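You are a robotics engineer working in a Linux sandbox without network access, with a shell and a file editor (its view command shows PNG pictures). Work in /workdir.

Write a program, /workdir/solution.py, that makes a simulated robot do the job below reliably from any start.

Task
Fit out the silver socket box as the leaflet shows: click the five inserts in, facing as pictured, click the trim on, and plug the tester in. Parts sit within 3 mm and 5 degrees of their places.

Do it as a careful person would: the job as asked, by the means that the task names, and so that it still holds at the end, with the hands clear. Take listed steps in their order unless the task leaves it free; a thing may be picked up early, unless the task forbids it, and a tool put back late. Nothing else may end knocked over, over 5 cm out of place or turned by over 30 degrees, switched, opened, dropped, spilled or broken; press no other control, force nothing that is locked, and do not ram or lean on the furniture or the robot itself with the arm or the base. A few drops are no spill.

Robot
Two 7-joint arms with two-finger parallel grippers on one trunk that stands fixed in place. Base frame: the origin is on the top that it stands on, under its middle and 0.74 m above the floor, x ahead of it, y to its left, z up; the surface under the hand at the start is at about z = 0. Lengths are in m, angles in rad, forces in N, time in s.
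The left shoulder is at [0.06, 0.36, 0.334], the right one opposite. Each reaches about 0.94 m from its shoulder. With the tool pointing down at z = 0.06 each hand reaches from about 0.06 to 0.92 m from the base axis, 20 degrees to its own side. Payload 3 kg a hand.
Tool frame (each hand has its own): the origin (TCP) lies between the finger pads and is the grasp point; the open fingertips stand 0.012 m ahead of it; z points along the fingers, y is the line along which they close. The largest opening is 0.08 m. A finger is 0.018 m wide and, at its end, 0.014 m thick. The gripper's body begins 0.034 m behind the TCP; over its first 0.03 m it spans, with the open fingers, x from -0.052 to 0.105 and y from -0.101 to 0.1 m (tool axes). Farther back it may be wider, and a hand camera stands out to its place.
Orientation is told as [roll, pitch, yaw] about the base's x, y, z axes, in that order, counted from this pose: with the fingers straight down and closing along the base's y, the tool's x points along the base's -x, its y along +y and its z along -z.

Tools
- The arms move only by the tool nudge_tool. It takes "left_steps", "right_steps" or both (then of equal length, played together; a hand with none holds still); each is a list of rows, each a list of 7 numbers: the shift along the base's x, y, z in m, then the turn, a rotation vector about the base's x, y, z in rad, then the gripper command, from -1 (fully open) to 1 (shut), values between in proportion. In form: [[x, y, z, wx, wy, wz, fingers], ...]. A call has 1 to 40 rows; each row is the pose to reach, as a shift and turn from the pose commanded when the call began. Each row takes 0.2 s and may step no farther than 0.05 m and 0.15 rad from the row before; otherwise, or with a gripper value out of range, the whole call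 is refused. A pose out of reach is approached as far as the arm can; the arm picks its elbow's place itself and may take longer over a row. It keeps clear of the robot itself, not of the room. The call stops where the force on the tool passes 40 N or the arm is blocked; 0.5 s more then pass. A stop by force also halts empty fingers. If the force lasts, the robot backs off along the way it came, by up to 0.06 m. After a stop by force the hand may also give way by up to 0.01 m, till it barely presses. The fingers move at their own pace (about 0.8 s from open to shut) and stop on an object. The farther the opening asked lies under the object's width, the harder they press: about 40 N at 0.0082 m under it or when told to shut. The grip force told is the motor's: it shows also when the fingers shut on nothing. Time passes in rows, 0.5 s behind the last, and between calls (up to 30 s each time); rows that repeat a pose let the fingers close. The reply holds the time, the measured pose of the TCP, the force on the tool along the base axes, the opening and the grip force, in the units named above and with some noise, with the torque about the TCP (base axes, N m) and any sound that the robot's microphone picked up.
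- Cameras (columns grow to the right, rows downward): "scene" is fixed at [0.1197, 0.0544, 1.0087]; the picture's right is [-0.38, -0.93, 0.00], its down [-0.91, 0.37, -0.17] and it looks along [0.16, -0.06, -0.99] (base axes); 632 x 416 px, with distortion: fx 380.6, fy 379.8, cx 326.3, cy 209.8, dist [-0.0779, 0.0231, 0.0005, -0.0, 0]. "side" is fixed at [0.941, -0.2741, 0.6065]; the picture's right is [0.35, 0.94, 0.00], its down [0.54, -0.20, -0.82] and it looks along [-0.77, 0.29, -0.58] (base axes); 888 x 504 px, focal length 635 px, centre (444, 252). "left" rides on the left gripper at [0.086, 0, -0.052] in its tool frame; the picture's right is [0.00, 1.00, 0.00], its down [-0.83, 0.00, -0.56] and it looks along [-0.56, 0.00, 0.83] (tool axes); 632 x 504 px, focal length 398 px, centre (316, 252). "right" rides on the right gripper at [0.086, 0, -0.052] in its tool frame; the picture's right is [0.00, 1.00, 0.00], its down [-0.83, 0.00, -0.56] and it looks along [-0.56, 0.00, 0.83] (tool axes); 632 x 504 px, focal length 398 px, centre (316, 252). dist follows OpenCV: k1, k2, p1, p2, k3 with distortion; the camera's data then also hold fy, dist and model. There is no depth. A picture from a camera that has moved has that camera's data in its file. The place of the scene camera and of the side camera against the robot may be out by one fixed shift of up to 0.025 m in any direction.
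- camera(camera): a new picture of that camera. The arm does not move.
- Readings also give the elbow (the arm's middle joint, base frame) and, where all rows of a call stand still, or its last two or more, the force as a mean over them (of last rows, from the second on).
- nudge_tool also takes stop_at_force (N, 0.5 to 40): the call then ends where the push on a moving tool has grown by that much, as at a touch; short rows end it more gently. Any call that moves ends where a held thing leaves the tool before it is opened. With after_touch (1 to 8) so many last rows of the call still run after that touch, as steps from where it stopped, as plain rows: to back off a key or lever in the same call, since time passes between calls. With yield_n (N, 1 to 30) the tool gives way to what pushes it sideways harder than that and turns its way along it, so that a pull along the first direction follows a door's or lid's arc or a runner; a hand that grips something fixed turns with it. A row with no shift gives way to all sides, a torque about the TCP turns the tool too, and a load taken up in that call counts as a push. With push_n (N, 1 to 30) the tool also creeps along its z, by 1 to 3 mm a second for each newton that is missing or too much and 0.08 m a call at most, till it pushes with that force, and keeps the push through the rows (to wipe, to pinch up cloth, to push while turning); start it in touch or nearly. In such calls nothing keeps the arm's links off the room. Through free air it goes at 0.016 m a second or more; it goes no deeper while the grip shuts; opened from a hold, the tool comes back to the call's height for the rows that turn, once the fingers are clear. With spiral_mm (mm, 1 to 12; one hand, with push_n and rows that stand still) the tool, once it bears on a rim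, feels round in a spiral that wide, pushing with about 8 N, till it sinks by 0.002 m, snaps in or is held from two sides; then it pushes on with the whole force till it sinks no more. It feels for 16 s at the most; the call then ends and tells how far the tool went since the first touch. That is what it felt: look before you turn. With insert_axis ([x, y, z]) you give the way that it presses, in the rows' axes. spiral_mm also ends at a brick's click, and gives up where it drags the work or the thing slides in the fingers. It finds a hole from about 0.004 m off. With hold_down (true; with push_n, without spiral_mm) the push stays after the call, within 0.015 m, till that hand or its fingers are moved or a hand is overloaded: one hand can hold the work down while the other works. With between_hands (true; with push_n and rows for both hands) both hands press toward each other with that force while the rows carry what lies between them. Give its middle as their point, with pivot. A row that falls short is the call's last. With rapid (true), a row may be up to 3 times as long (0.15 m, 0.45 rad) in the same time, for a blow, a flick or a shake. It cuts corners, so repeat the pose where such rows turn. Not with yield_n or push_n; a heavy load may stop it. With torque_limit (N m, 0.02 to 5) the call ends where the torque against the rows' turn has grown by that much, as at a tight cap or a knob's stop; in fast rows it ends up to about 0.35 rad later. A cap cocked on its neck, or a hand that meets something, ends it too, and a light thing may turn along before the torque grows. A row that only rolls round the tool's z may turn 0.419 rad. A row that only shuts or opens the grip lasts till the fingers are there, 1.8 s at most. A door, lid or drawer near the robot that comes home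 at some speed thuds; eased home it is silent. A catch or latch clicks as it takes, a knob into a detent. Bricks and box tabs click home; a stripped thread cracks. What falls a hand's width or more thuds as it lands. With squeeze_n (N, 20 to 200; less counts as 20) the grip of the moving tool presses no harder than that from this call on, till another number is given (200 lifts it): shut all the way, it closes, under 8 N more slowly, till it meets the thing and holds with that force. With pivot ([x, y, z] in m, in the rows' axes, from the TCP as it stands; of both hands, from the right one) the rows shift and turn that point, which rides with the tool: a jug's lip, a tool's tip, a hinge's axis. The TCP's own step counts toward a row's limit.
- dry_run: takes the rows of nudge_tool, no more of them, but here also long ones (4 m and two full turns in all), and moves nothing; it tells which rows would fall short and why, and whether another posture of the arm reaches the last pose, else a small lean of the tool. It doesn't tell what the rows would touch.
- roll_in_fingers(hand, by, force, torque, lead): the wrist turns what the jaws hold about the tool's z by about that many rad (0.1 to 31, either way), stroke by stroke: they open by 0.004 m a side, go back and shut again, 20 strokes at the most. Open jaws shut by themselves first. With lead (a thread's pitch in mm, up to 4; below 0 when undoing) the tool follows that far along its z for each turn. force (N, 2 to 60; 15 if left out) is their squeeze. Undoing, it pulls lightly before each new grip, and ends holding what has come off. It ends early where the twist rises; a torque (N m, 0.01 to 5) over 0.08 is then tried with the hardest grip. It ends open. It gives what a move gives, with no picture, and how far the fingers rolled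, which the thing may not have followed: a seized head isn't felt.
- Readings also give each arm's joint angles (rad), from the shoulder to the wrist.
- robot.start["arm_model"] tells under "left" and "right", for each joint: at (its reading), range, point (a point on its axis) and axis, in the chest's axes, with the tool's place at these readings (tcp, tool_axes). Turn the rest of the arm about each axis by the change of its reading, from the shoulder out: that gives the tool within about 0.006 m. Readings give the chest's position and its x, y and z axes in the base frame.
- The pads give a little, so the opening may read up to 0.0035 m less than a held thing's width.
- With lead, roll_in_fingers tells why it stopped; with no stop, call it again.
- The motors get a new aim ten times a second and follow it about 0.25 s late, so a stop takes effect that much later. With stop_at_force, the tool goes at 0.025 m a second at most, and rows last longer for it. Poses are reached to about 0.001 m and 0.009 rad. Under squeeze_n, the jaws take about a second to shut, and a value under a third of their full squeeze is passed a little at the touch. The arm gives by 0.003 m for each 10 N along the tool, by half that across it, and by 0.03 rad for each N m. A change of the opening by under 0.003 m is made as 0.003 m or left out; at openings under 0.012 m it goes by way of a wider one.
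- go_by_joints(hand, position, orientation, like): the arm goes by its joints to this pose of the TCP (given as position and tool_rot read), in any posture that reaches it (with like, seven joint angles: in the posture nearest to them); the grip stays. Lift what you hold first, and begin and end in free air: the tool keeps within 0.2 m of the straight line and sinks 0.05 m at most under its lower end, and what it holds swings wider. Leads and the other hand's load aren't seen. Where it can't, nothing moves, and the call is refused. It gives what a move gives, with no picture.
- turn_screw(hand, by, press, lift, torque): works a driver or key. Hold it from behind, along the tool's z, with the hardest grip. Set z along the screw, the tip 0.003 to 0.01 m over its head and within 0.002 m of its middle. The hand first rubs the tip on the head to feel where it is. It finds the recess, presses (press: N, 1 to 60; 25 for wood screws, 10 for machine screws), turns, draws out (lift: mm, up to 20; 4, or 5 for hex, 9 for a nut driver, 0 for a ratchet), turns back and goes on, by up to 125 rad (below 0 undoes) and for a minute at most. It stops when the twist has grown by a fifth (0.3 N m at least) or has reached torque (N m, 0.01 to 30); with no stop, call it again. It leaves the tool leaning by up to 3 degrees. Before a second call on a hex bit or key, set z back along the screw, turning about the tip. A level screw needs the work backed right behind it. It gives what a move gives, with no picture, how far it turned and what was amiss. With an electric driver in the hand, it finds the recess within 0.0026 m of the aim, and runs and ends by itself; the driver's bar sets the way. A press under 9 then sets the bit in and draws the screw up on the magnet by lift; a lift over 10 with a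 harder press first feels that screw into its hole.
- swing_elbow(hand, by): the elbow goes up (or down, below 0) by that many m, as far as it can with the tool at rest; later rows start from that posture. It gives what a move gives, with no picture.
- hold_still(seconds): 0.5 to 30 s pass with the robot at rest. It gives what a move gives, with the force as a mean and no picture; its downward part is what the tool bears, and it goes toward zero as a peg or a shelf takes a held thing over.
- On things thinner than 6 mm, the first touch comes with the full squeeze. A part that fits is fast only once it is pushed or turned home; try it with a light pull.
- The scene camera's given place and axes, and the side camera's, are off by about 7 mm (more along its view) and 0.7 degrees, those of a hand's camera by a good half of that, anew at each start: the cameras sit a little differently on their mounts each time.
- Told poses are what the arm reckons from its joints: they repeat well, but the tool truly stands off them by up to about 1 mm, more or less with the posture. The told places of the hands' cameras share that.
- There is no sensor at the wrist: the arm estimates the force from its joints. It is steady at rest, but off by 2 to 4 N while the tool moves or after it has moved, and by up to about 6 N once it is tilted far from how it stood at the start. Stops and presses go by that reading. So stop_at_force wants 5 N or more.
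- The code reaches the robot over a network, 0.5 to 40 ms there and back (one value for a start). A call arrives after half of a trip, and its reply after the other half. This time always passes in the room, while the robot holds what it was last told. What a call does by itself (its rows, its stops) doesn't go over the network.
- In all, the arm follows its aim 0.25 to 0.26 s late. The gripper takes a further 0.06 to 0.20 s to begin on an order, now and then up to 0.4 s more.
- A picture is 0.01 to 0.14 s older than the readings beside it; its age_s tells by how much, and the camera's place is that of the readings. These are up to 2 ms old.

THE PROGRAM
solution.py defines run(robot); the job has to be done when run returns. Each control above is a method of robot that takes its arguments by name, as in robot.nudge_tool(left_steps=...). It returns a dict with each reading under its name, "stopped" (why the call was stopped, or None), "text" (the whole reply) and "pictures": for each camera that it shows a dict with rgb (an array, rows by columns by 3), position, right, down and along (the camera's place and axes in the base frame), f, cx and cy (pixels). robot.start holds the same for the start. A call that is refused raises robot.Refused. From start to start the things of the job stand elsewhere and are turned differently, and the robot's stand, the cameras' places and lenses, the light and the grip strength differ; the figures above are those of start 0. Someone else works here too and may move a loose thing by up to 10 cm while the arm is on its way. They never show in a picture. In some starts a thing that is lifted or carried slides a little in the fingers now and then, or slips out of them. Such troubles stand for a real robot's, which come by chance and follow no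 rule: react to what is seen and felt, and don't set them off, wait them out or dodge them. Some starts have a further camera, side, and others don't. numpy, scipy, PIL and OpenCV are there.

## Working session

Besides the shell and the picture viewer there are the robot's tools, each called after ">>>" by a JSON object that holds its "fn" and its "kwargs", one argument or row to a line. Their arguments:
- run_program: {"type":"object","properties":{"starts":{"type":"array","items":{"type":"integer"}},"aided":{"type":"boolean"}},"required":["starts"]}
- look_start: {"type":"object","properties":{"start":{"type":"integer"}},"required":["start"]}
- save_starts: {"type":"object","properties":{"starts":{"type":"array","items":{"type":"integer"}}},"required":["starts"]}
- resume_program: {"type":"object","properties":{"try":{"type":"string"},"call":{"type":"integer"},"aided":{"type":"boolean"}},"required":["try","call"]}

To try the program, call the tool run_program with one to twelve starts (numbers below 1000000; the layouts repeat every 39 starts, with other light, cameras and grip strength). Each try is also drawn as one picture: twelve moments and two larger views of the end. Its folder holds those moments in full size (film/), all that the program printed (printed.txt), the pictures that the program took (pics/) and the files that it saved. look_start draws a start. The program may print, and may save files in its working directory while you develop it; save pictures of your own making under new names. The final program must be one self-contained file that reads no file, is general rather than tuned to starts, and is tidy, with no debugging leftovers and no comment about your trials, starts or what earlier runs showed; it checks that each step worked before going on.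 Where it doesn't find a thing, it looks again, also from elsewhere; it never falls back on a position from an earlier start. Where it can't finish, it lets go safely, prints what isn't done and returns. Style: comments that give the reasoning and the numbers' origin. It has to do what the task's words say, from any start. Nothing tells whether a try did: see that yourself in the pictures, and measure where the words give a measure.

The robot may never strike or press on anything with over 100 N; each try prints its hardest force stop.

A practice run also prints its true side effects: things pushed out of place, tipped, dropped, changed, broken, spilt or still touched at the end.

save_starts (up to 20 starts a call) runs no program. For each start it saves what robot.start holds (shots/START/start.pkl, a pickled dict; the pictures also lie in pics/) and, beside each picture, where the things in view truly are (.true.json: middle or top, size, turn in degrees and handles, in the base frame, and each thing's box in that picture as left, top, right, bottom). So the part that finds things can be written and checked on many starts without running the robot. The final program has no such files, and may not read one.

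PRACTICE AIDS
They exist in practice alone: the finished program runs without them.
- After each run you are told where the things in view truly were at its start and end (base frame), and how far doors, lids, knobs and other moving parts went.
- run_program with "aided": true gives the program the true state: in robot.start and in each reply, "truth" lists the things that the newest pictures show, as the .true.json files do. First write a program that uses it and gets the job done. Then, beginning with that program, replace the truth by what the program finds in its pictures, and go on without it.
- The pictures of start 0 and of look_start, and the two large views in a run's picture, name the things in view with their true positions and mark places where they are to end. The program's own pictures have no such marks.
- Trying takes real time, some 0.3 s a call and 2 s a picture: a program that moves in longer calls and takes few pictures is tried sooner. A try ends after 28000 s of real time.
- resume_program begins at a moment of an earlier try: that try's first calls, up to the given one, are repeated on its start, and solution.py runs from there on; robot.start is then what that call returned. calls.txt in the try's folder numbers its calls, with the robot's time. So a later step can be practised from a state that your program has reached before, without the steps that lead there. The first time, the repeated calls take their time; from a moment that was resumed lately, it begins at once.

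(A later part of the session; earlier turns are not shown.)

```bash
cd /workdir && cat dev/parts/d_arm* dev/parts/e_plan*
```

```text
# -------------------------------------------------------------------------------------- arms

def balls(points, radius):
    points = np.reshape(points, (-1, 3))
    return np.c_[points, np.full(len(points), radius)]


# The gripper's body (0.2 m across, from 0.034 m behind the TCP) and its camera, as spheres.
PALM = np.vstack([
    balls(grid([-8, 8], np.linspace(-90, 90, 11), [-48]), 15),
    balls(grid([0], np.linspace(-76, 76, 7), [-70, -92]), 30),
    balls(grid([50, 74, 96], [-12, 12], [-52, -78]), 19)]) * MM


def finger_balls(gap):
    """Fingers are 18 mm wide, end 12 mm past the TCP 14 mm thick, and flare toward the palm."""
    one = np.vstack([balls(grid([-5.5, 0, 5.5], [3.5, 10.5], [8.5, 2, -4.5]), 4),
                     balls(grid([-5, 5], [13], [-13]), 6.5),
                     balls(grid([-5, 5], [19], [-23, -31]), 7)]) * MM
    one[:, 1] += gap / 2
    return np.vstack([one, one * [1, -1, 1, 1]])


def hand_balls(gap):
    return np.vstack([PALM, finger_balls(gap)])


def clearance(solids, poses, spheres):
    """Least distance to the solids of spheres that ride on each of the poses."""
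    return (solids.distance(transform(poses, spheres[:, :3])) - spheres[:, 3]).min(-1)


class Arm:
    """Kinematics and bulk of one arm. Methods take stacks of postures (n x 7)."""

    def __init__(self, model, chest):
        self.zero = np.array(model["at"])
        self.low, self.high = np.array(model["range"]).T
        self.points = transform(chest, np.array(model["point"]))
        self.axes = unit(np.array(model["axis"]) @ chest[:3, :3].T)
        self.tool = chest @ pose_at(model["tcp"],
                                    turn(turn_vector(np.array(model["tool_axes"]).T)))
        self.twists = np.zeros((7, 4, 4))
        self.twists[:, :3, :3] = np.cross(np.eye(3), self.axes[:, None])
        self.twists[:, :3, 3] = np.cross(self.points, self.axes)
        self.shoulder = shoulder = self.points[1]
        upper, elbow, wrist, flange = self.points[[2, 3, 4, 6]]
        # The links of this kind of arm are tubes of about 0.06 m radius; the forearm runs out
        # into a thinner bar 0.08 m to one side of the wrist.
        forearm = self.axes[4] * np.sign(self.axes[4] @ (wrist - elbow))
        back, aside = -self.tool[:3, 2], self.axes[5]
        parts = [
            (0, 0.065, [shoulder + s * self.axes[1] for s in (-0.065, 0, 0.065)]),
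            (0, 0.065, [shoulder - s * Z for s in (0.07, 0.13, 0.19, 0.25)]),
            (1, 0.065, [shoulder + s * (upper - shoulder) for s in (0.3, 0.5, 0.7, 0.9)]),
            (2, 0.062, [elbow + s * self.axes[3] for s in (-0.055, 0, 0.055)]),
            (4, 0.06, [wrist - s * forearm for s in (0.32, 0.26, 0.2)]),
            (4, 0.036, [wrist - s * forearm + 0.075 * aside for s in (0.16, 0.11, 0.06)]),
            (4, 0.05, [wrist + s * aside for s in (0, 0.04, 0.08)]),
            (5, 0.048, [flange + s * back for s in (0.03, 0.07, 0.11, 0.15)])]
        self.link = np.array([link for link, _, points in parts for _ in points])
        self.spheres = np.vstack([balls(points, radius) for _, radius, points in parts])

    def frames(self, q):
        angle = (q - self.zero)[..., None, None]
        frames = (np.eye(4) + np.sin(angle) * self.twists
                  + (1 - np.cos(angle)) * (self.twists @ self.twists))
        for j in range(1, 7):
            frames[..., j, :, :] = frames[..., j - 1, :, :] @ frames[..., j, :, :]
        return frames

    def pose(self, q):
        return self.frames(q)[..., 6, :, :] @ self.tool

    def centres(self, q):
        frames = self.frames(q)[..., self.link, :, :]
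        return transform(frames, self.spheres[:, None, :3])[..., 0, :]

    def room(self, q):
        """The angle left to the nearest joint stop."""
        return np.minimum(q - self.low, self.high - q).min(-1)

    def _linearise(self, q, goals):
        frames = self.frames(q)
        tool = frames[:, 6] @ self.tool
        axes = (frames[..., :3, :3] @ self.axes[..., None])[..., 0]
        levers = tool[:, None, :3, 3] - transform(frames, self.points[:, None])[..., 0, :]
        columns = np.concatenate([np.cross(axes, levers), axes], -1)
        jacobian = columns.swapaxes(1, 2)
        error = np.c_[goals[:, :3, 3] - tool[:, :3, 3],
                      turn_vector(goals[:, :3, :3] @ tool[:, :3, :3].swapaxes(1, 2))]
        return jacobian, columns @ np.linalg.inv(jacobian @ columns + 1e-4 * np.eye(6)), error

    def solve(self, seeds, goals):
        """Postures for the goals, eased off the joint stops, and which of them get there."""
        q = seeds.copy()
        for round_ in range(36):
            jacobian, solver, error = self._linearise(q, goals)
            ease = (np.clip(q, self.low + 0.3, self.high - 0.3) - q)[..., None] * (round_ < 30)
            step = (ease + solver @ (error[..., None] - jacobian @ ease))[..., 0]
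            step /= np.maximum(1, np.abs(step).max(1, keepdims=True) / 0.4)
            q = np.clip(q + step, self.low, self.high)
        return q, np.abs(error).max(1) < MM

    def follow(self, q, paths):
        """Postures along tool paths (n x k poses), and which paths can be followed.

        Like nudge_tool, it moves the joints by as little as it can."""
        postures, good = [], np.ones(len(q), bool)
        for goals in paths.swapaxes(0, 1):
            before = q
            for _ in range(2):
                _, solver, error = self._linearise(q, goals)
                q = q + np.clip((solver @ error[..., None])[..., 0], -0.5, 0.5)
            good &= ((np.abs(error).max(1) < 0.03) & (np.abs(q - before).max(1) < 0.45)
                     & (self.room(q) > 0.02))
            postures.append(q)
        return np.stack(postures, 1), good


def looking(target, distance, yaw=0.0, slant=0.0):
    """The tool pose whose camera looks at the target, slant away from straight down."""
    axes = turn(yaw * Z) @ turn((np.arccos(CAMERA_ALONG[2]) - slant) * Y) @ DOWN
    return pose_at(target - axes @ (CAMERA_AT + distance * CAMERA_ALONG), axes)


# ---------------------------------------------------------------------------------- planning

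Grip = namedtuple("Grip", "hold width opening cost")    # hold: the tool's pose in the part's axes
Goal = namedtuple("Goal", "pose slack cost")            # slack: how far above it one may let go
Plan = namedtuple("Plan", "hand grip goal posture")     # posture: the arm's, standing off the part
STAND_OFF = 0.075       # the camera's axis crosses the fingers' this far ahead of the TCP
CARRY_FLOOR = 0.068     # carried things pass 18 mm over the fitted box, and no higher than that
ROUTE_STEPS = 30
PARK = np.array([0, -0.8, 0, 2.5, 0, 1.44, 0])          # folded, the hand high over its own side
# Postures to start solving from: elbow up, leaning and lying to either side, wrist either way.
SEEDS = np.array([[*arm, roll] for roll in (-2, 0.5) for arm in (
    (0.7, 0, 0, 2.4, 0, 0.8), (0.2, 0.2, 0.6, 2.4, 0, 0.8), (0.2, -0.5, 0.9, 2.7, 0.8, 0.7),
    (-0.2, -1.3, 1.6, 2.7, 1.5, 1.3), (1.4, -0.5, -0.9, 2.7, -0.8, 0.7),
    (1.8, -1.3, -1.6, 2.7, -1.5, 1.3), (0.6, 0.7, 1.0, 2.0, -0.7, 1.0))])


class Bench:
    """Where things are, and the room that they take."""

    def __init__(self, shoulders):
        self.poses, self.leaflet, self.rest = {}, None, None
        base = np.eye(4)
        # The robot's own trunk: the camera pole with its round foot and plate, and the arms' feet.
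        self.trunk = [(pose_at(axes=turn(a * DEG * Z)), (-0.043, -0.018, 0), (0.043, 0.018, 0.09))
                      for a in (0, 45, 90, 135)]
        self.trunk += [(base, (-0.075, -0.029, 0.085), (0.075, 0.029, 0.122)),
                       (base, (-0.017, -0.017, 0), (0.017, 0.017, 1))]
        for shoulder in shoulders:
            foot = pose_at(shoulder * [1, 1, 0])
            self.trunk += [(foot, (-0.155, -0.1, 0), (0.03, 0.1, 0.025)),
                           (foot, (-0.13, -0.065, 0), (0.07, 0.065, 0.14)),
                           (foot, (-0.055, -0.055, 0), (0.055, 0.055, 0.2))]

    def things(self, *without):
        """Cuboids for all that stands on the bench."""
        cuboids = list(self.trunk)
        for name, pose in self.poses.items():
            if name not in without:
                cuboids += SHAPES[name].placed(pose)
        if self.leaflet is not None:
            cuboids += [(self.leaflet @ pose_at(axes=LEAN), (-0.21, 0, -0.03), (0.21, 0.3, 0)),
                        (self.leaflet, (-0.15, 0.1, 0), (0.15, 0.195, 0.18))]
        if self.rest is not None:
            cuboids += [(self.rest, (x - 0.003, -0.036, 0), (x + 0.003, 0.036, 0.012))
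                        for x in (-0.078, 0.078)]
            cuboids += [(self.rest, (-0.078, -0.008, 0), (0.078, 0.008, 0.005))]
        return cuboids

    def solids(self, *without):
        """The things, the bench top, and the bench's back board and the wall at its left end."""
        x, y = self.poses["box"][:2, 3] if "box" in self.poses else (0.3, 0)
        room = [((-2, -2, -1), (2, 2, 0)), ((x + 0.5, -2, 0), (2, 2, 0.3)),
                ((-2, y + 0.68, 0), (2, 2, 2))]
        return Solids(self.things(*without) + [(np.eye(4), *corners) for corners in room])

    def seat(self, name):
        """Where the leaflet wants a part."""
        if name == "trim":
            place = (0, 0, 4)
        elif name == "tester":
            place = (BAYS[INSERTS.index("white insert")], 0, 8 + 17.5)
        else:
            place = (BAYS[INSERTS.index(name)], 0, -11)
        return self.poses["box"] @ pose_at(np.multiply(place, MM))

    def free_places(self, name, count=4):
        """Roomy spots of the bench near the part and in easy reach."""
        places = grid(np.arange(0.15, 0.5, 0.02), np.arange(-0.44, 0.45, 0.02), [0.01])
        room = Solids(self.things(name)).distance(places)
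        from_shoulder = np.hypot(places[:, 0] - 0.06, np.abs(places[:, 1]) - 0.36)
        merit = (np.minimum(room, 0.12) + np.minimum(from_shoulder - 0.32, 0)
                 - 0.1 * np.linalg.norm(places - self.poses[name][:3, 3], axis=1))
        chosen = []
        for k in np.argsort(-merit):
            if room[k] > 0.055 and all(np.linalg.norm(places[k] - p) > 0.12 for p in chosen):
                chosen.append(places[k])
        return chosen[:count]


def grips(name, pose):
    """Ways to take a part that lies in this pose."""
    # Each pinch: the pads' middle and the closing axis in the part's axes, its width, a cost.
    leans = (0, 15, 30, 45, 55, 65, -15, -30, -45, -55, -65)
    if name == "trim":
        # The fingertips end 2 mm above the frame's underside, as it is flush with the box's
        # sides. Where the leaflet leaves no room across the frame, its middle bars serve.
        high = 7 * np.sign(pose[2, 2])
        pinches = [((0, 0, high), Y, 58, 0), ((0, 0, high), X, 57.6, 2),
                   ((26, 0, high), Y, 58, 1), ((-26, 0, high), Y, 58, 1)]
        leans = (0,)
    elif name == "tester":
        pinches = [((0, 0, 2), X, 40, 0), ((0, 0, 2), Y, 36, 0)]
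    else:
        pinches = [((0, 0, 15), X, 45, 0.3), ((0, 0, 15), Y, 45, 0)]
        if pose[2, 2] < 0.7:
            pinches += [((0, 0, -5), X, 40.5, 0), ((0, 0, -5), Y, 40.5, 0)]
    for (middle, axis, width, cost), sign, lean in itertools.product(pinches, (1, -1), leans):
        up = pose[2, :3]
        if abs(up @ axis) < 0.72:
            along = turn(lean * DEG * axis) @ unit(axis * (up @ axis) - up)
            axes = np.c_[np.cross(sign * axis, along), sign * axis, along]
            # The pads' middle is 3 mm ahead of the TCP.
            hold = backed(pose_at(np.multiply(middle, MM), axes), 3 * MM)
            yield Grip(hold, width * MM, None, cost)


def pushing_grips(name):
    """Upright grips for pushing a part home: the fingertips then end 2 mm over the box."""
    height, width = {"trim": (10, 58), "tester": (10, 36)}.get(name, (25, 45))
    return [Grip(pose_at(height * MM * Z, turn(yaw * Z) @ DOWN), width * MM, (width + 8) * MM, 0)
            for yaw in (0, np.pi)]


def lean_of(tool):
    return np.arccos(np.clip(-tool[..., 2, 2], -1, 1))


def raised(name, tool, hold):
    """The tool moved up or down until the part in it is at carrying height."""
    lowest = transform(tool @ inverse(hold), SHAPES[name].corners())[:, 2].min()
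    return shifted(tool, (CARRY_FLOOR - lowest) * Z)


def lifted(name, tool, hold):
    """Where the tool lifts a part to; one that leans draws back a little as it rises."""
    rise = max(raised(name, tool, hold)[2, 3] - tool[2, 3], 0.01)
    return shifted(tool, rise * (Z - 0.4 * tool[:3, 2] * [1, 1, 0]))


def routes(start, end, count=ROUTE_STEPS):
    """Tool paths with their costs: turning either way round, on the way or in the open middle."""
    change = end[:3, :3] @ start[:3, :3].T
    heading = np.arctan2(change[1, 0] - change[0, 1], change[0, 0] + change[1, 1])
    tip = turn_vector(turn(-heading * Z) @ change)
    a, b = start[:3, 3], end[:3, 3]
    hub = np.array([0.29, np.clip(b[1], -0.05, 0.05), max(a[2], b[2]) + 0.03 * np.linalg.norm(tip)])
    for yaw in (heading, heading - np.copysign(2 * np.pi, heading)):
        for extra, stops in enumerate(([[*a, 0], [*b, 1]], [[*a, 0], [*hub, 0.5], [*b, 1]],
                                       [[*a, 0], [*hub, 0], [*hub, 1], [*b, 1]])):
            stops = np.array(stops)
            # A turn of one radian takes as long as a shift of 0.25 m.
            legs = np.diff(stops, axis=0) * [1, 1, 1, 0.25 * np.hypot(yaw, np.linalg.norm(tip))]
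            way = np.r_[0, np.cumsum(np.linalg.norm(legs, axis=1) + 1e-9)]
            at = np.array([np.interp(np.linspace(0, way[-1], count + 1)[1:], way, column)
                           for column in stops.T]).T
            path = np.tile(np.eye(4), (count, 1, 1))
            path[:, :3, :3] = turn(at[:, 3:] * yaw * Z) @ turn(at[:, 3:] * tip) @ start[:3, :3]
            path[:, :3, 3] = at[:, :3]
            yield way[-1] + 0.05 * extra, path


class Planner:
    """Chooses grips, postures and paths for one arm at a time; the other one is parked."""

    def __init__(self, arms, bench):
        self.arms, self.bench = arms, bench

    def arm_room(self, hand, q, solids):
        """For each posture, the arm's distance from the solids, from itself and from its twin."""
        def body(arm, postures):
            centres = [arm.centres(postures), transform(arm.pose(postures), PALM[::2, :3])]
            return np.concatenate(centres, 1), np.r_[arm.spheres[:, 3], PALM[::2, 3]]

        def apart(a, a_radii, b, b_radii):
            between = np.linalg.norm(a[:, :, None] - b[:, None], axis=-1)
            return (between - a_radii[:, None] - b_radii).min((1, 2))

        arm = self.arms[hand]
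        centres, radii = body(arm, q)
        link = np.r_[arm.link, np.full(len(radii) - len(arm.link), 6)]
        links, outer, inner = (link > 0) & (link < 6), link >= 5, link <= 1
        twin = body(self.arms[HANDS[hand == "left"]], PARK[None])
        return np.min([(solids.distance(centres[:, links]) - radii[links]).min(1),
                       apart(centres[:, outer], radii[outer], centres[:, inner], radii[inner]),
                       apart(centres, radii, *twin) - 0.03], axis=0)

    def strain(self, hand, q):
        """A cost for postures (... x k x 7) that come near a joint stop or lay the elbow low."""
        arm = self.arms[hand]
        return (ramp(arm.room(q).min(-1), 0.25, 0) * 1.5
                + ramp(np.abs(q[..., 1]).max(-1), 0.8, 1.7) * 0.7)

    def postures(self, hand, tools, now):
        """Different postures for each of the tool poses, and the index of the pose for each."""
        seeds = np.vstack([now, SEEDS])
        index = np.repeat(np.arange(len(tools)), len(seeds))
        q, good = self.arms[hand].solve(np.tile(seeds, (len(tools), 1)), np.array(tools)[index])
        good &= self.arms[hand].room(q) > 0.03
        for k in np.flatnonzero(good):
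            same = (index[:k] == index[k]) & good[:k]
            good[k] = not (np.abs(q[:k][same] - q[k]).max(1) < 0.3).any()
        return q[good], index[good]

    def stance(self, hand, tools, gap, now, dip=0.0):
        """The easiest posture for one of the tool poses from which the tool can advance by dip."""
        solids, arm = self.bench.solids(), self.arms[hand]
        tools = [tool for tool in tools if clearance(solids, tool, hand_balls(gap)) > 3 * MM
                 and clearance(solids, backed(tool, -dip), PALM) > 4 * MM]
        q, index = self.postures(hand, tools, now) if tools else ((), ())
        if not len(q):
            return None
        down, good = arm.follow(q, np.array([[backed(tools[k], -dip)] for k in index]))
        good &= np.minimum(self.arm_room(hand, q, solids),
                           self.arm_room(hand, down[:, 0], solids)) > 0.012
        cost = self.strain(hand, down) + 0.3 * np.linalg.norm(q - now, axis=1)
        return q[good][cost[good].argmin()] if good.any() else None

    def joint_path(self, hand, start, end, gap):
        """Postures to pass through with an empty hand, or None."""
        arm, solids, spheres = self.arms[hand], self.bench.solids(), hand_balls(gap)

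        def clear(a, b):
            q = np.linspace(a, b, int(np.abs(b - a).max() / 0.04) + 2)
            room = np.minimum(self.arm_room(hand, q, solids),
                              clearance(solids, arm.pose(q), spheres))
            # 25 mm are wanted, but an end that has less can only be left by degrees.
            ends = [room[k] - 2 * MM + 0.03 * np.abs(q - q[k]).max(1) for k in (0, -1)]
            return room.min() > -3 * MM and (room >= np.minimum(np.minimum(*ends), 0.025)).all()

        def above(q):
            tool = arm.pose(q)
            shift = 0.3 * (np.array([0.3, 0.1 * SIDE[hand], 0.5]) - tool[:3, 3])
            return arm.solve(q[None], shifted(tool, shift)[None])[0][0]

        a, b = above(start), above(end)
        for stops in ([], [b], [a], [a, b]):
            path = [start, *stops, end]
            if all(map(clear, path, path[1:])):
                return path[1:]
        a, b = (a if clear(start, a) else start), (b if clear(b, end) else end)
        chance = np.random.default_rng(0)
        for spread in np.linspace(0, 0.7, 150):
            share = chance.uniform(0.2, 1)
            middle = (1 - share) * (a + b) / 2 + share * PARK + chance.normal(0, spread, 7)
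            if (arm.room(middle) > 0.1 and arm.pose(middle)[2, 3] > 0.15
                    and self.arm_room(hand, middle[None], solids)[0] > 0.025
                    and clearance(solids, arm.pose(middle), spheres) > 0.025
                    and clear(a, middle) and clear(middle, b)):
                return [a, middle, b, end]
        return None

    def route_clear(self, name, grip, path, solids):
        """Whether hand and part pass everything on a carrying path."""
        shape = SHAPES[name]
        part = transform(inverse(grip.hold), np.vstack([shape.corners(), shape.edges["point"][::4]]))
        room = clearance(solids, path, np.vstack([hand_balls(grip.width), balls(part, 0)]))
        return room.min() > max(min(0.01, room[0] - MM, room[-1] - MM), 2 * MM)

    def carry(self, hand, name, grip, start, end, now, sink):
        """Feasible paths for a held part, best first; at the end it has to sink by so much."""
        solids, options = self.bench.solids(name), list(routes(start, end))
        paths = np.array([[*path, shifted(end, -sink * Z)] for _, path in options])
        q, good = self.arms[hand].follow(np.tile(now, (len(paths), 1)), paths)
        for k in np.argsort([cost for cost, _ in options] + self.strain(hand, q)):
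            if (good[k] and self.route_clear(name, grip, options[k][1], solids)
                    and self.arm_room(hand, q[k], solids).min() > 6 * MM):
                yield options[k][1]

    def takeable(self, name, pose, candidates):
        """Those of the grips that have room, each with the opening that leaves most of it."""
        around = self.bench.solids(name)
        beside = Solids(self.bench.things(name))
        itself = Solids(SHAPES[name].placed(pose))
        for grip in candidates:
            tool = pose @ grip.hold
            way = np.array([backed(tool, d) for d in (0, 0.01, 0.02, 0.035, 0.05, STAND_OFF)])
            if (lean_of(tool) > 70 * DEG or clearance(itself, tool, PALM) < MM
                    or clearance(around, way, PALM).min() < 4 * MM
                    or clearance(around, tool, finger_balls(grip.width)) < MM):
                continue
            room, opening = max(
                (min(clearance(beside, way, finger_balls(grip.width + 2 * play)).min(), play),
                 grip.width + 2 * play) for play in MM * np.array([2, 3, 5, 8]))
            if room > MM:
                cost = grip.cost + 2 * ramp(room, 5 * MM, MM) + 2 * lean_of(tool) ** 2
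                yield grip._replace(opening=opening, cost=cost + lean_of(tool))

    def letting_go(self, name, width, tools, slack):
        """For each tool pose, the least rise (up to slack) at which the hand can open, else nan."""
        solids, rises = self.bench.solids(name), np.full(len(tools), np.nan)
        fingers = np.vstack([finger_balls(width), finger_balls(width + 8 * MM)])
        for rise in np.arange(0, slack + 1e-6, 0.5 * MM if slack < 0.008 else 1.5 * MM):
            todo = np.flatnonzero(np.isnan(rises))
            trial = tools[todo]
            trial[:, 2, 3] += rise
            rises[todo[(clearance(solids, trial, fingers) > 0.9 * MM)
                       & (clearance(solids, trial, PALM) > 4 * MM)]] = rise
        return rises

    def pairs(self, name, pose, goals):
        """The pairs of grip and goal for which the hand has room at both ends, best first."""
        found = []
        for grip in self.takeable(name, pose, grips(name, pose)):
            usable = [goal for goal in goals if lean_of(goal.pose @ grip.hold) < 62 * DEG]
            if usable:
                tools = np.array([goal.pose @ grip.hold for goal in usable])
                rises = self.letting_go(name, grip.width, tools, usable[0].slack)
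                found += [(grip.cost + goal.cost + 3 * lean_of(tool) ** 2 + 20 * rise, grip, goal,
                           shifted(tool, rise * Z))
                          for goal, tool, rise in zip(usable, tools, rises) if not np.isnan(rise)]
        return sorted(found, key=lambda pair: pair[0])

    def transfer(self, name, pose, goals, now, barred=()):
        """The best way to bring a part from its pose to one of the goals in one grip, or None."""
        pairs, solids = self.pairs(name, pose, goals), self.bench.solids(name)
        for first in range(0, min(len(pairs), 96), 12):
            options = []
            for hand in HANDS:
                batch = [pair for pair in pairs[first:first + 12] if not any(
                    hand == other and near(pose @ pair[1].hold, tool, 0.01, 8 * DEG)
                    for other, tool in barred)]
                options += self._rehearse(hand, name, pose, batch, now[hand])
            for _, plan, q, route in sorted(options, key=lambda option: option[0])[:200]:
                if (self.route_clear(name, plan.grip, route, solids)
                        and self.arm_room(plan.hand, q, solids).min() > 0.012):
                    return plan
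        return None

    def _rehearse(self, hand, name, pose, pairs, now):
        """Play taking, carrying and setting down through on the arm's model."""
        stand_offs = [backed(pose @ grip.hold, STAND_OFF) for _, grip, _, _ in pairs]
        postures, index = self.postures(hand, stand_offs, now) if pairs else ((), ())
        trials = []
        for k in set(index):
            cost, grip, goal, release = pairs[k]
            take = pose @ grip.hold
            up, over = lifted(name, take, grip.hold), raised(name, release, grip.hold)
            for length, route in routes(up, over):
                path = np.concatenate([line(stand_offs[k], offset(stand_offs[k], take), 3),
                                       line(take, offset(take, up), 3), route,
                                       line(over, offset(over, release), 2),
                                       [backed(release, 0.03), backed(release, 0.06)]])
                trials += [(cost + length + 0.15 * np.linalg.norm(q - now),
                            Plan(hand, grip, goal, q), path, route) for q in postures[index == k]]
        if not trials:
            return []
        costs, plans, paths, ways = zip(*trials)
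        q, good = self.arms[hand].follow(np.array([p.posture for p in plans]), np.array(paths))
        costs = costs + self.strain(hand, q)
        return [(costs[k], plans[k], q[k], ways[k]) for k in np.flatnonzero(good)]

    def seats(self, name):
        """A part may be let go once its seat guides it; the rest of the way it is pressed."""
        slack = {"trim": 3 * MM, "tester": 6 * MM}.get(name, 18 * MM)
        return [Goal(self.bench.seat(name) @ pose_at(axes=turn(k * np.pi * Z)), slack, 0)
                for k in range(1 + SHAPES[name].twofold)]

    def on_bench(self, name, ups):
        shape, things = SHAPES[name], Solids(self.bench.things(name))
        poses = [(shape.resting(place, axes), 0.3 * rank)
                 for rank, place in enumerate(self.bench.free_places(name))
                 for axes in turns_with(ups, 45)]
        return [Goal(pose, 0, cost) for pose, cost in poses
                if things.distance(transform(pose, shape.edges["point"])).min() > 0.015]

    def onward(self, name, pose):
        """Sets of goals that bring a part on: its seat, or else a more nearly upright rest."""
        yield self.seats(name)
        if pose[2, 2] < -0.7:
            yield self.on_bench(name, (Y, -Y) if name == "tester" else (X, -X, Y, -Y))
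        elif pose[2, 2] < 0.9 and name != "tester":
            yield self.on_bench(name, [Z])
        elif pose[2, 2] < 0.9 and "stand" in self.bench.poses:
            yield [Goal(self.bench.poses["stand"] @ pose_at(0.03 * Z, turn(k * np.pi * Z)), 0, 0)
                   for k in range(2)]

    def next_move(self, name, now, barred):
        """The next transfer of a part: onward, or first to where it can be taken better."""
        def advance(pose, bars):
            plans = (self.transfer(name, pose, goals, now, bars) for goals in self.onward(name, pose))
            return next((plan for plan in plans if plan), None)

        pose = self.bench.poses[name]
        plan = advance(pose, barred)
        if plan:
            return plan
        ups = (X, -X, Y, -Y, -Z) if name == "tester" else (X, -X, Y, -Y, -Z, Z)
        goals = self.on_bench(name, [max(ups, key=lambda up: up @ pose[2, :3])])
        for _ in range(12):
            plan = self.transfer(name, pose, goals, now, barred)
            if plan is None or advance(plan.goal.pose, ()):
                break
            goals = [goal for goal in goals if goal is not plan.goal]
        return plan
```

```bash
cd /workdir && cat dev/parts/f_body* dev/parts/g_job*
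```

```text
# ------------------------------------------------------------------------------------ motion

OPEN = 0.08
FINGERTIP = 0.012       # how far the fingers reach past the TCP


class Trouble(Exception):
    """A step did not come off."""


class Body:
    """The robot's controls in terms of tool poses, and its newest readings."""

    def __init__(self, robot):
        self.robot, self.reading = robot, robot.start
        self.cameras = {hand: Camera() for hand in HANDS}
        self.asked_gap = {hand: OPEN for hand in HANDS}
        self.clicks = 0

    def tool(self, hand):
        axes = Rotation.from_euler("xyz", self.reading[hand + "_tool_rot"]).as_matrix()
        return pose_at(self.reading[hand + "_position"], axes @ DOWN)

    def joints(self, hand):
        return np.array(self.reading[hand + "_joint angles"])

    def gap(self, hand):
        return self.reading[hand + "_finger_gap"]

    def force(self, hand):
        return np.array(self.reading[hand + "_wrist_force"])

    def picture(self, hand):
        picture = self.robot.camera(camera=hand)["pictures"][hand]
        return View(picture, self.cameras[hand], self.tool(hand), self.gap(hand))

    def _note(self, reply):
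        self.reading = reply
        self.clicks += any(sound in str(reply.get("heard")) for sound in ("snap", "click"))
        return not reply["stopped"]

    def rows(self, hand, steps, **options):
        """Play shifts and turns from the commanded pose; whether they ran to their end."""
        fingers = float(np.clip(1 - 2 * self.asked_gap[hand] / OPEN, -1, 1))
        rows = [[*map(float, step), fingers] for step in steps]
        return self._note(self.robot.nudge_tool(**{hand + "_steps": rows}, **options))

    def move(self, hand, poses, pace=0.03, **options):
        """Go through the poses by at most pace a row; whether the last one was reached."""
        way = [self.tool(hand)]
        for pose in poses:
            step = offset(way[-1], pose)
            count = max(np.linalg.norm(step[:3]) / pace, np.linalg.norm(step[3:]) / 0.13)
            way += list(line(way[-1], step, int(count) + 1))
        while len(way) > 1:
            # A call takes 40 rows, and its turn has to stay under a half turn to be unambiguous.
            steps = list(itertools.takewhile(lambda step: np.linalg.norm(step[3:]) < 2.9,
                                             (offset(way[0], pose) for pose in way[1:41])))
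            if not self.rows(hand, steps, **options):
                return False
            way = way[len(steps):]
        return True

    def settle(self, hand, pose, points):
        """Correct the tool until points that ride on it are over their places for the pose.

        A move ends up to 1 mm and 0.009 rad off. The joints stick and then jump, so each
        correction takes only half of what is left."""
        for _ in range(6):
            miss = transform(pose, points) - transform(self.tool(hand), points)
            if self.reading["stopped"] or np.abs(miss[:, :2]).max() < 0.35 * MM:
                break
            self.rows(hand, [offset(self.tool(hand), pose) * [0.5, 0.5, 0, 0.5, 0.5, 0.5]])

    def withdraw(self, hand, distance):
        """Draw the tool back along its fingers; a jolt just before may stop the first tries."""
        pose = backed(self.tool(hand), distance)
        return any(self.move(hand, [pose], 0.01) for _ in range(4))

    def set_gap(self, hand, gap):
        if abs(gap - self.asked_gap[hand]) > MM:
            self.asked_gap[hand] = gap
            # The fingers may start up to 0.6 s late: the repeated rows wait for them.
            self.rows(hand, np.zeros((3, 6)))

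    def go(self, hand, tool, posture):
        try:
            return self._note(self.robot.go_by_joints(
                hand=hand, position=tool[:3, 3].tolist(), like=posture.tolist(),
                orientation=Rotation.from_matrix(tool[:3, :3] @ DOWN).as_euler("xyz").tolist()))
        except self.robot.Refused:
            return False


# --------------------------------------------------------------------------------------- job

PARTS = (*INSERTS, "trim", "tester")    # in the leaflet's order
SURE = 0.55             # agreement from which on a fit is believed; clutter stays under 0.45


class Scout:
    """Moves the empty hands about and keeps the bench's map true to what they see."""

    def __init__(self, robot):
        self.body = Body(robot)
        chest = pose_at(robot.start["chest position"], np.array(robot.start["chest axes"]).T)
        self.arms = {hand: Arm(robot.start["arm_model"][hand], chest) for hand in HANDS}
        self.bench = Bench([arm.shoulder for arm in self.arms.values()])
        self.planner = Planner(self.arms, self.bench)
        self.fitted = []
        self.lost = {}          # things that are not where they were, and where that was

    def fold(self):
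        """Leave the start: straight up to 0.15 m over the leaflet's top, then to the sides."""
        for hand in HANDS:
            tool = self.body.tool(hand)
            self.body.move(hand, [shifted(tool, max(0.42 - tool[2, 3], 0) * Z)])
        for hand in HANDS * 2:
            if not self.parked(hand):
                self.body.go(hand, self.arms[hand].pose(PARK), PARK)

    def parked(self, hand):
        return np.abs(self.body.joints(hand) - PARK).max() < 0.15

    def park(self, hand):
        if not self.parked(hand):
            self._follow(hand, PARK)

    def travel(self, hand, posture):
        self.park(HANDS[hand == "left"])
        self._follow(hand, posture)

    def _follow(self, hand, posture):
        body = self.body
        path = self.planner.joint_path(hand, body.joints(hand), posture, body.gap(hand))
        if path is None:
            body.move(hand, [backed(body.tool(hand), 0.03)], 0.005, stop_at_force=8)
            raise Trouble(f"the {hand} arm has no clear way")
        for start, end in zip([body.joints(hand), *path], path):
            # Short legs leave the robot no choice of another way between the postures.
            legs = int(np.abs(end - start)[:6].max() / 1.2) + 1
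            for q in np.linspace(start, end, legs + 1)[1:]:
                if not body.go(hand, self.arms[hand].pose(q), q):
                    raise Trouble(f"the {hand} arm was held up")

    def stand_at(self, tools, hands=HANDS, dip=0.0):
        """Bring one of the hands, for choice one that is already out, to one of the tool poses."""
        for hand in sorted(hands, key=lambda h: (self.parked(h), -SIDE[h] * tools[0][1, 3])):
            posture = self.planner.stance(hand, tools, OPEN, self.body.joints(hand), dip)
            if posture is not None:
                self.travel(hand, posture)
                return hand
        raise Trouble("no arm can stand there")

    def look_at(self, target, distance, yaws, slants, hands=HANDS):
        hand = self.stand_at([looking(target, distance, yaw * DEG, slant * DEG)
                              for yaw in yaws for slant in slants], hands)
        self.body.set_gap(hand, OPEN)
        return self.body.picture(hand)

    def tour(self, places, distance):
        """Pictures of each place from two sides, as far as the arms get there."""
        for place, yaws in itertools.product(places, ((0, 30, -30), (90, -90, 130, -130))):
            try:
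                yield self.look_at(np.r_[place[:2], 0.02], distance, yaws, (0, 15))
            except Trouble:
                continue

    def wider_tour(self):
        return self.tour(grid((0.2, 0.42), (0, 0.2, 0.4, -0.2, -0.4)), 0.42)

    def survey(self):
        """Find everything from above, and true the hand cameras on the empty box."""
        bench, views = self.bench, []
        for hand, side in SIDE.items():
            for target, distance, slant in (((0.28, 0.22 * side, 0), 0.5, 0),
                                            ((0.5, 0.1 * side, 0), 0.55, 22)):
                views.append(self.look_at(np.array(target), distance, [0], [slant], [hand]))
        bench.leaflet = find_leaflet(views[1::2]).pose
        turns = [turn(yaw * DEG * Z) @ FACING for yaw in range(-30, 31, 2)]
        for batch in itertools.chain([views], ([view] for view in self.wider_tour())):
            box = find_long(batch, SHAPES["box"], turns, bench.things())
            if box.score > SURE:
                break
        else:
            raise Trouble("the socket box is nowhere to be seen")
        bench.poses["box"] = box.pose
        for hand in reversed(HANDS):
            self.true_camera(hand)
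        for name in ("trim", "stand", "tester", *sorted(INSERTS, key=lambda n: "black" in n)):
            fit = best_of(find(name, view, bench.things(), False) for view in views)
            if fit.score > SURE:
                bench.poses[name] = fit.pose
            else:
                self.lost[name] = None if fit.score < 0.3 else fit.pose[:3, 3]
        self.seek_lost()
        if "trim" in bench.poses:
            bench.rest = shifted(bench.poses["trim"], -bench.poses["trim"][2, 3] * Z)

    def true_camera(self, hand):
        views, box = [], self.bench.poses["box"]
        for yaws in ((90, 75, 60), (0, 15, -15), (-90, -75, -60)):
            try:
                views.append(self.look_at(box[:3, 3], 0.19, yaws, (30,), [hand]))
            except Trouble:
                continue
        fit = calibrate(views, box) if len(views) > 1 else NOTHING
        if fit.score < SURE:
            raise Trouble(f"the {hand} camera could not be trued on the box")
        self.bench.poses["box"] = fit.pose

    def lose(self, name, place):
        self.bench.poses.pop(name, None)
        self.lost[name] = place

    def seek_lost(self):
        """Look for each lost thing about where it was, then all over the bench."""
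        for name, place in list(self.lost.items()):
            nearby = () if place is None else self.tour([place], 0.3)
            for view in itertools.chain(nearby, self.wider_tour()):
                fit = find(name, view, self.bench.things(), True)
                if fit.score > SURE:
                    self.bench.poses[name] = fit.pose
                    break
            del self.lost[name]

    def glance(self, hand):
        """Check the loose things that the hand sees well against the map."""
        view, bench = self.body.picture(hand), self.bench
        for name, pose in list(bench.poses.items()):
            shape, others = SHAPES[name], bench.things(name)
            if (name in ("box", *self.fitted) or np.linalg.norm(pose[:3, 3] - view.eye) > 0.32
                    or colour_agreement([view], shape, pose, others)[1] < 0.5):
                continue
            fit = refit(view, shape, pose, others)
            if fit.score < SURE:
                fit = best_of([fit, find(name, view, others, False)])
            if fit.score > SURE:
                bench.poses[name] = fit.pose
            elif fit.score < 0.35:
                self.lose(name, pose[:3, 3])
        return view


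class Fitter(Scout):
    """Takes the parts to their seats and presses them home."""

    def fit(self, name):
        """Bring one part home, starting afresh from what is seen whenever a step fails."""
        barred, clicks = [], self.body.clicks
        for _ in range(14):
            try:
                if name not in self.bench.poses:
                    self.lost.setdefault(name, None)
                self.seek_lost()
                if name not in self.bench.poses:
                    break
                if not self.entered(name):
                    self.transfer(name, barred)
                    continue
                self.press(name, clicks)
                self.fitted.append(name)
                return
            except Trouble as trouble:
                print(f"{name}: {trouble}")
        raise Trouble(f"the {name} could not be fitted")

    def entered(self, name, height=None):
        """Whether the part stands in its seat the right way round, at most that much proud."""
        pose = self.bench.poses[name]
        for goal in self.planner.seats(name):
            step = offset(goal.pose, pose)
            if (np.hypot(*step[:2]) < 3 * MM and np.linalg.norm(step[3:]) < 5 * DEG
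                    and step[2] < (height or DEPTH[name] - 1.5 * MM)):
                return True
        return False

    def approach(self, name, barred):
        """Plan a move, stand off the part and make sure that the plan still holds."""
        bench, pose = self.bench, self.bench.poses[name]
        plan = self.planner.next_move(name, {h: self.body.joints(h) for h in HANDS}, barred)
        if plan is None:
            barred.clear()
            self.lose(name, pose[:3, 3])
            raise Trouble("no way to take it")
        barred.append((plan.hand, pose @ plan.grip.hold))
        self.travel(plan.hand, plan.posture)
        barred.pop()
        self.body.set_gap(plan.hand, OPEN)
        view = self.glance(plan.hand)
        if name in bench.poses and agreement([view], SHAPES[name], bench.poses[name],
                                             bench.things(name)) < SURE:
            self.lose(name, pose[:3, 3])
        if self.lost or not near(pose, bench.poses[name], 6 * MM, 6 * DEG):
            raise Trouble("things do not lie as they did")
        grip = next(self.planner.takeable(name, bench.poses[name], [plan.grip]), None)
        if grip is None:
            raise Trouble("the fingers have less room than it seemed")
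        return plan._replace(grip=grip)

    def transfer(self, name, barred):
        """One move of a part in one grip. If it fails on the way, the part goes back."""
        body, plan = self.body, self.approach(name, barred)
        hand, take = plan.hand, self.bench.poses[name] @ plan.grip.hold
        trail = []
        try:
            self.close_on(hand, take, plan.grip)
            grip = self.in_hand(name, hand, plan.grip)[0]
            trail.append(body.tool(hand))
            self.haul(hand, grip, [lifted(name, trail[0], grip.hold)], trail)
            grip = self.in_hand(name, hand, grip)[0]
            over = raised(name, plan.goal.pose @ grip.hold, grip.hold)
            path = next(self.planner.carry(hand, name, grip, body.tool(hand), over, body.joints(hand),
                                           over[2, 3] - self.release_pose(name, grip, plan.goal)[2, 3]),
                        None)
            if path is None:
                raise Trouble("no way to carry it")
            self.haul(hand, grip, path, trail)
            grip = self.set_down(name, hand, grip, plan.goal)
            self.bench.poses[name] = body.tool(hand) @ inverse(grip.hold)
        except Trouble:
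            if self.holds(hand, plan.grip) or not trail:
                barred.append((hand, take))
                body.move(hand, trail[:0:-1], 0.02)
                body.move(hand, trail[:1], 0.003, stop_at_force=8)
            self.lose(name, body.tool(hand)[:3, 3])
            raise
        finally:
            self.let_go(hand, plan.grip)

    def holds(self, hand, grip):
        """The pads give by up to 3.5 mm."""
        return self.body.asked_gap[hand] == 0 and -4 * MM < self.body.gap(hand) - grip.width < 2 * MM

    def close_on(self, hand, take, grip):
        body = self.body
        body.set_gap(hand, grip.opening)
        if not (body.move(hand, [backed(take, 0.035)], 0.005, stop_at_force=10)
                and body.move(hand, [take], 0.003, stop_at_force=8)
                and near(body.tool(hand), take, 2.5 * MM, 2 * DEG)):
            raise Trouble("the fingers did not get round it")
        body.set_gap(hand, 0)
        if not self.holds(hand, grip):
            raise Trouble("the fingers did not close on it")

    def in_hand(self, name, hand, grip):
        """The grip as a new picture shows it, since parts slide in the fingers; and the picture."""
        if not self.holds(hand, grip):
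            raise Trouble("it is not in the fingers")
        view, tool = self.body.picture(hand), self.body.tool(hand)
        fit = find_held(view, SHAPES[name], tool, grip.hold)
        if fit.score < 0.4:
            raise Trouble("it cannot be made out in the fingers")
        return grip._replace(hold=inverse(fit.pose) @ tool), view

    def haul(self, hand, grip, path, trail):
        """Carry along the path, and add to the trail as much of it as was gone."""
        arrived = self.body.move(hand, path, 0.02)
        tool = self.body.tool(hand)
        trail += list(path[:np.argmin([np.linalg.norm(offset(tool, pose)) for pose in path]) + 1])
        if not self.holds(hand, grip):
            raise Trouble("it left the fingers")
        if not arrived or not near(tool, path[-1], 4 * MM, 3 * DEG):
            raise Trouble("the arm did not get there")

    def release_pose(self, name, grip, goal):
        tool = goal.pose @ grip.hold
        rise = self.planner.letting_go(name, grip.width, tool[None], goal.slack)[0]
        if np.isnan(rise):
            raise Trouble("held like this it cannot be let go")
        return shifted(tool, rise * Z)

    def aimed(self, name, goal, view, part):
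        """The seat as it shows in the same picture as the held part, so that errors cancel."""
        bench = self.bench
        mark = {"trim": "faces", "tester": "white insert"}.get(name, "box")
        guess = bench.poses["white insert" if name == "tester" else "box"]
        around = bench.things(name, "box", *(() if name in INSERTS else PARTS))
        seen = refine([view], SHAPES[mark], guess, around + SHAPES[name].placed(part, MM), FIXED).pose
        return goal._replace(pose=seen @ inverse(guess) @ goal.pose)

    def set_down(self, name, hand, grip, goal):
        """Lower the held part to where it can be let go. Gives the grip as last seen."""
        body = self.body
        if not goal.slack:
            grip = self.in_hand(name, hand, grip)[0]
            release = self.release_pose(name, grip, goal)
            body.move(hand, [shifted(release, 0.03 * Z)], 0.005, stop_at_force=8)
            body.move(hand, [release], 0.002, stop_at_force=6)
            if not self.holds(hand, grip) or not near(body.tool(hand), release, 4 * MM, 3 * DEG):
                raise Trouble("it could not be set down")
            return grip
        # Seats have about 0.5 mm of play. If the part does not enter, the aim is varied by that.
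        for aside in 0.7 * MM * np.array([0 * X, 0 * X, X, -X, Y, -Y]):
            for _ in range(2):
                grip, view = self.in_hand(name, hand, grip)
                seat = self.aimed(name, goal, view, body.tool(hand) @ inverse(grip.hold))
                mouth = shifted(seat.pose @ grip.hold, aside + DEPTH[name] * Z)
                poised = shifted(mouth, 3 * MM * Z)
                if not near(body.tool(hand), poised, 1.5 * MM, DEG):
                    body.move(hand, [poised], 4 * MM, stop_at_force=8)
            body.settle(hand, poised, transform(inverse(grip.hold), LEADING[name]))
            release = shifted(self.release_pose(name, grip, seat), aside)
            body.move(hand, [shifted(body.tool(hand), (release - body.tool(hand))[2, 3] * Z)],
                      1.2 * MM, stop_at_force=14)
            if not self.holds(hand, grip):
                raise Trouble("it left the fingers")
            if body.tool(hand)[2, 3] < mouth[2, 3] - 3.5 * MM:
                return grip
            body.move(hand, [shifted(mouth, 8 * MM * Z)], 0.005)
        raise Trouble("it does not enter its seat")

    def let_go(self, hand, grip):
        body = self.body
        if body.asked_gap[hand] == 0:
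            body.set_gap(hand, min(max(body.gap(hand), grip.width) + 8 * MM, OPEN))
        body.withdraw(hand, 0.06)

    def press(self, name, clicks):
        """Push a part home that has entered its seat, and see that it is.

        It is pushed in the grip: under flat fingertips the arm would hit the stop hard when the
        clips let it in."""
        body, bench, seat = self.body, self.bench, self.bench.seat(name)
        choices = pushing_grips(name)
        hand = self.stand_at([backed(seat @ grip.hold, 0.06) for grip in choices], dip=0.07)
        grip = min(choices, key=lambda g: np.linalg.norm(offset(body.tool(hand), seat @ g.hold)))
        body.set_gap(hand, OPEN)
        self.check_seated(name, body.picture(hand), DEPTH[name] - 1.5 * MM)
        # Before it clicks, a part rests at least 1 mm proud.
        take = shifted(seat @ grip.hold, max(bench.poses[name][2, 3] - seat[2, 3], MM) * Z)
        try:
            self.close_on(hand, take, grip)
            # Push fits take up to 25 N, and the reading may be 4 N off.
            for force in (31, 36):
                self.push(hand, seat @ grip.hold, force)
                if body.clicks > clicks:
                    break
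            else:
                self.try_pull(hand)
                self.push(hand, seat @ grip.hold, force)
        finally:
            self.let_go(hand, grip)
        distance = 0.26 if name == "trim" else 0.17
        self.check_seated(name, self.look_at(seat[:3, 3], distance, range(0, 360, 45), [30]), 2 * MM)
        bench.poses[name] = seat

    def push(self, hand, home, force):
        """Bear down slowly up to the force; the arm gives by 3 to 4 mm for each 10 N."""
        tool = self.body.tool(hand)
        aim = shifted(tool, (home[2, 3] - tool[2, 3] - force * 0.45 * MM) * Z)
        if self.body.move(hand, [aim], 0.5 * MM, stop_at_force=force):
            self.body.rows(hand, [offset(aim, self.body.tool(hand)) * [0, 0, 1, 0, 0, 0]])

    def try_pull(self, hand):
        """A part that is fast holds the hand back, with 7 N at the most."""
        height = self.body.tool(hand)[2, 3]
        self.body.rows(hand, np.outer((0.7, 1.4, 2), np.r_[MM * Z, 0, 0, 0]))
        if self.body.tool(hand)[2, 3] > height + 0.7 * MM:
            raise Trouble("it has not clicked in")

    def check_seated(self, name, view, height):
        bench = self.bench
        fit = best_of(refit(view, SHAPES[name], guess, bench.things(name))
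                      for guess in (bench.seat(name), bench.poses[name]))
        bench.poses[name] = fit.pose
        if fit.score < 0.4 or not self.entered(name, height):
            self.lose(name, fit.pose[:3, 3])
            raise Trouble("it does not sit in its place")


def run(robot):
    fitter = Fitter(robot)
    try:
        fitter.fold()
        fitter.survey()
        for name in PARTS:
            fitter.fit(name)
    except Trouble as trouble:
        print(f"Stopped: {trouble}.")
    for hand in HANDS:
        try:
            fitter.park(hand)
        except Trouble as trouble:
            print(f"Not parked: {trouble}.")
    missing = [name for name in PARTS if name not in fitter.fitted]
    print("Not fitted: " + ", ".join(missing) if missing else "All parts are fitted.")
```

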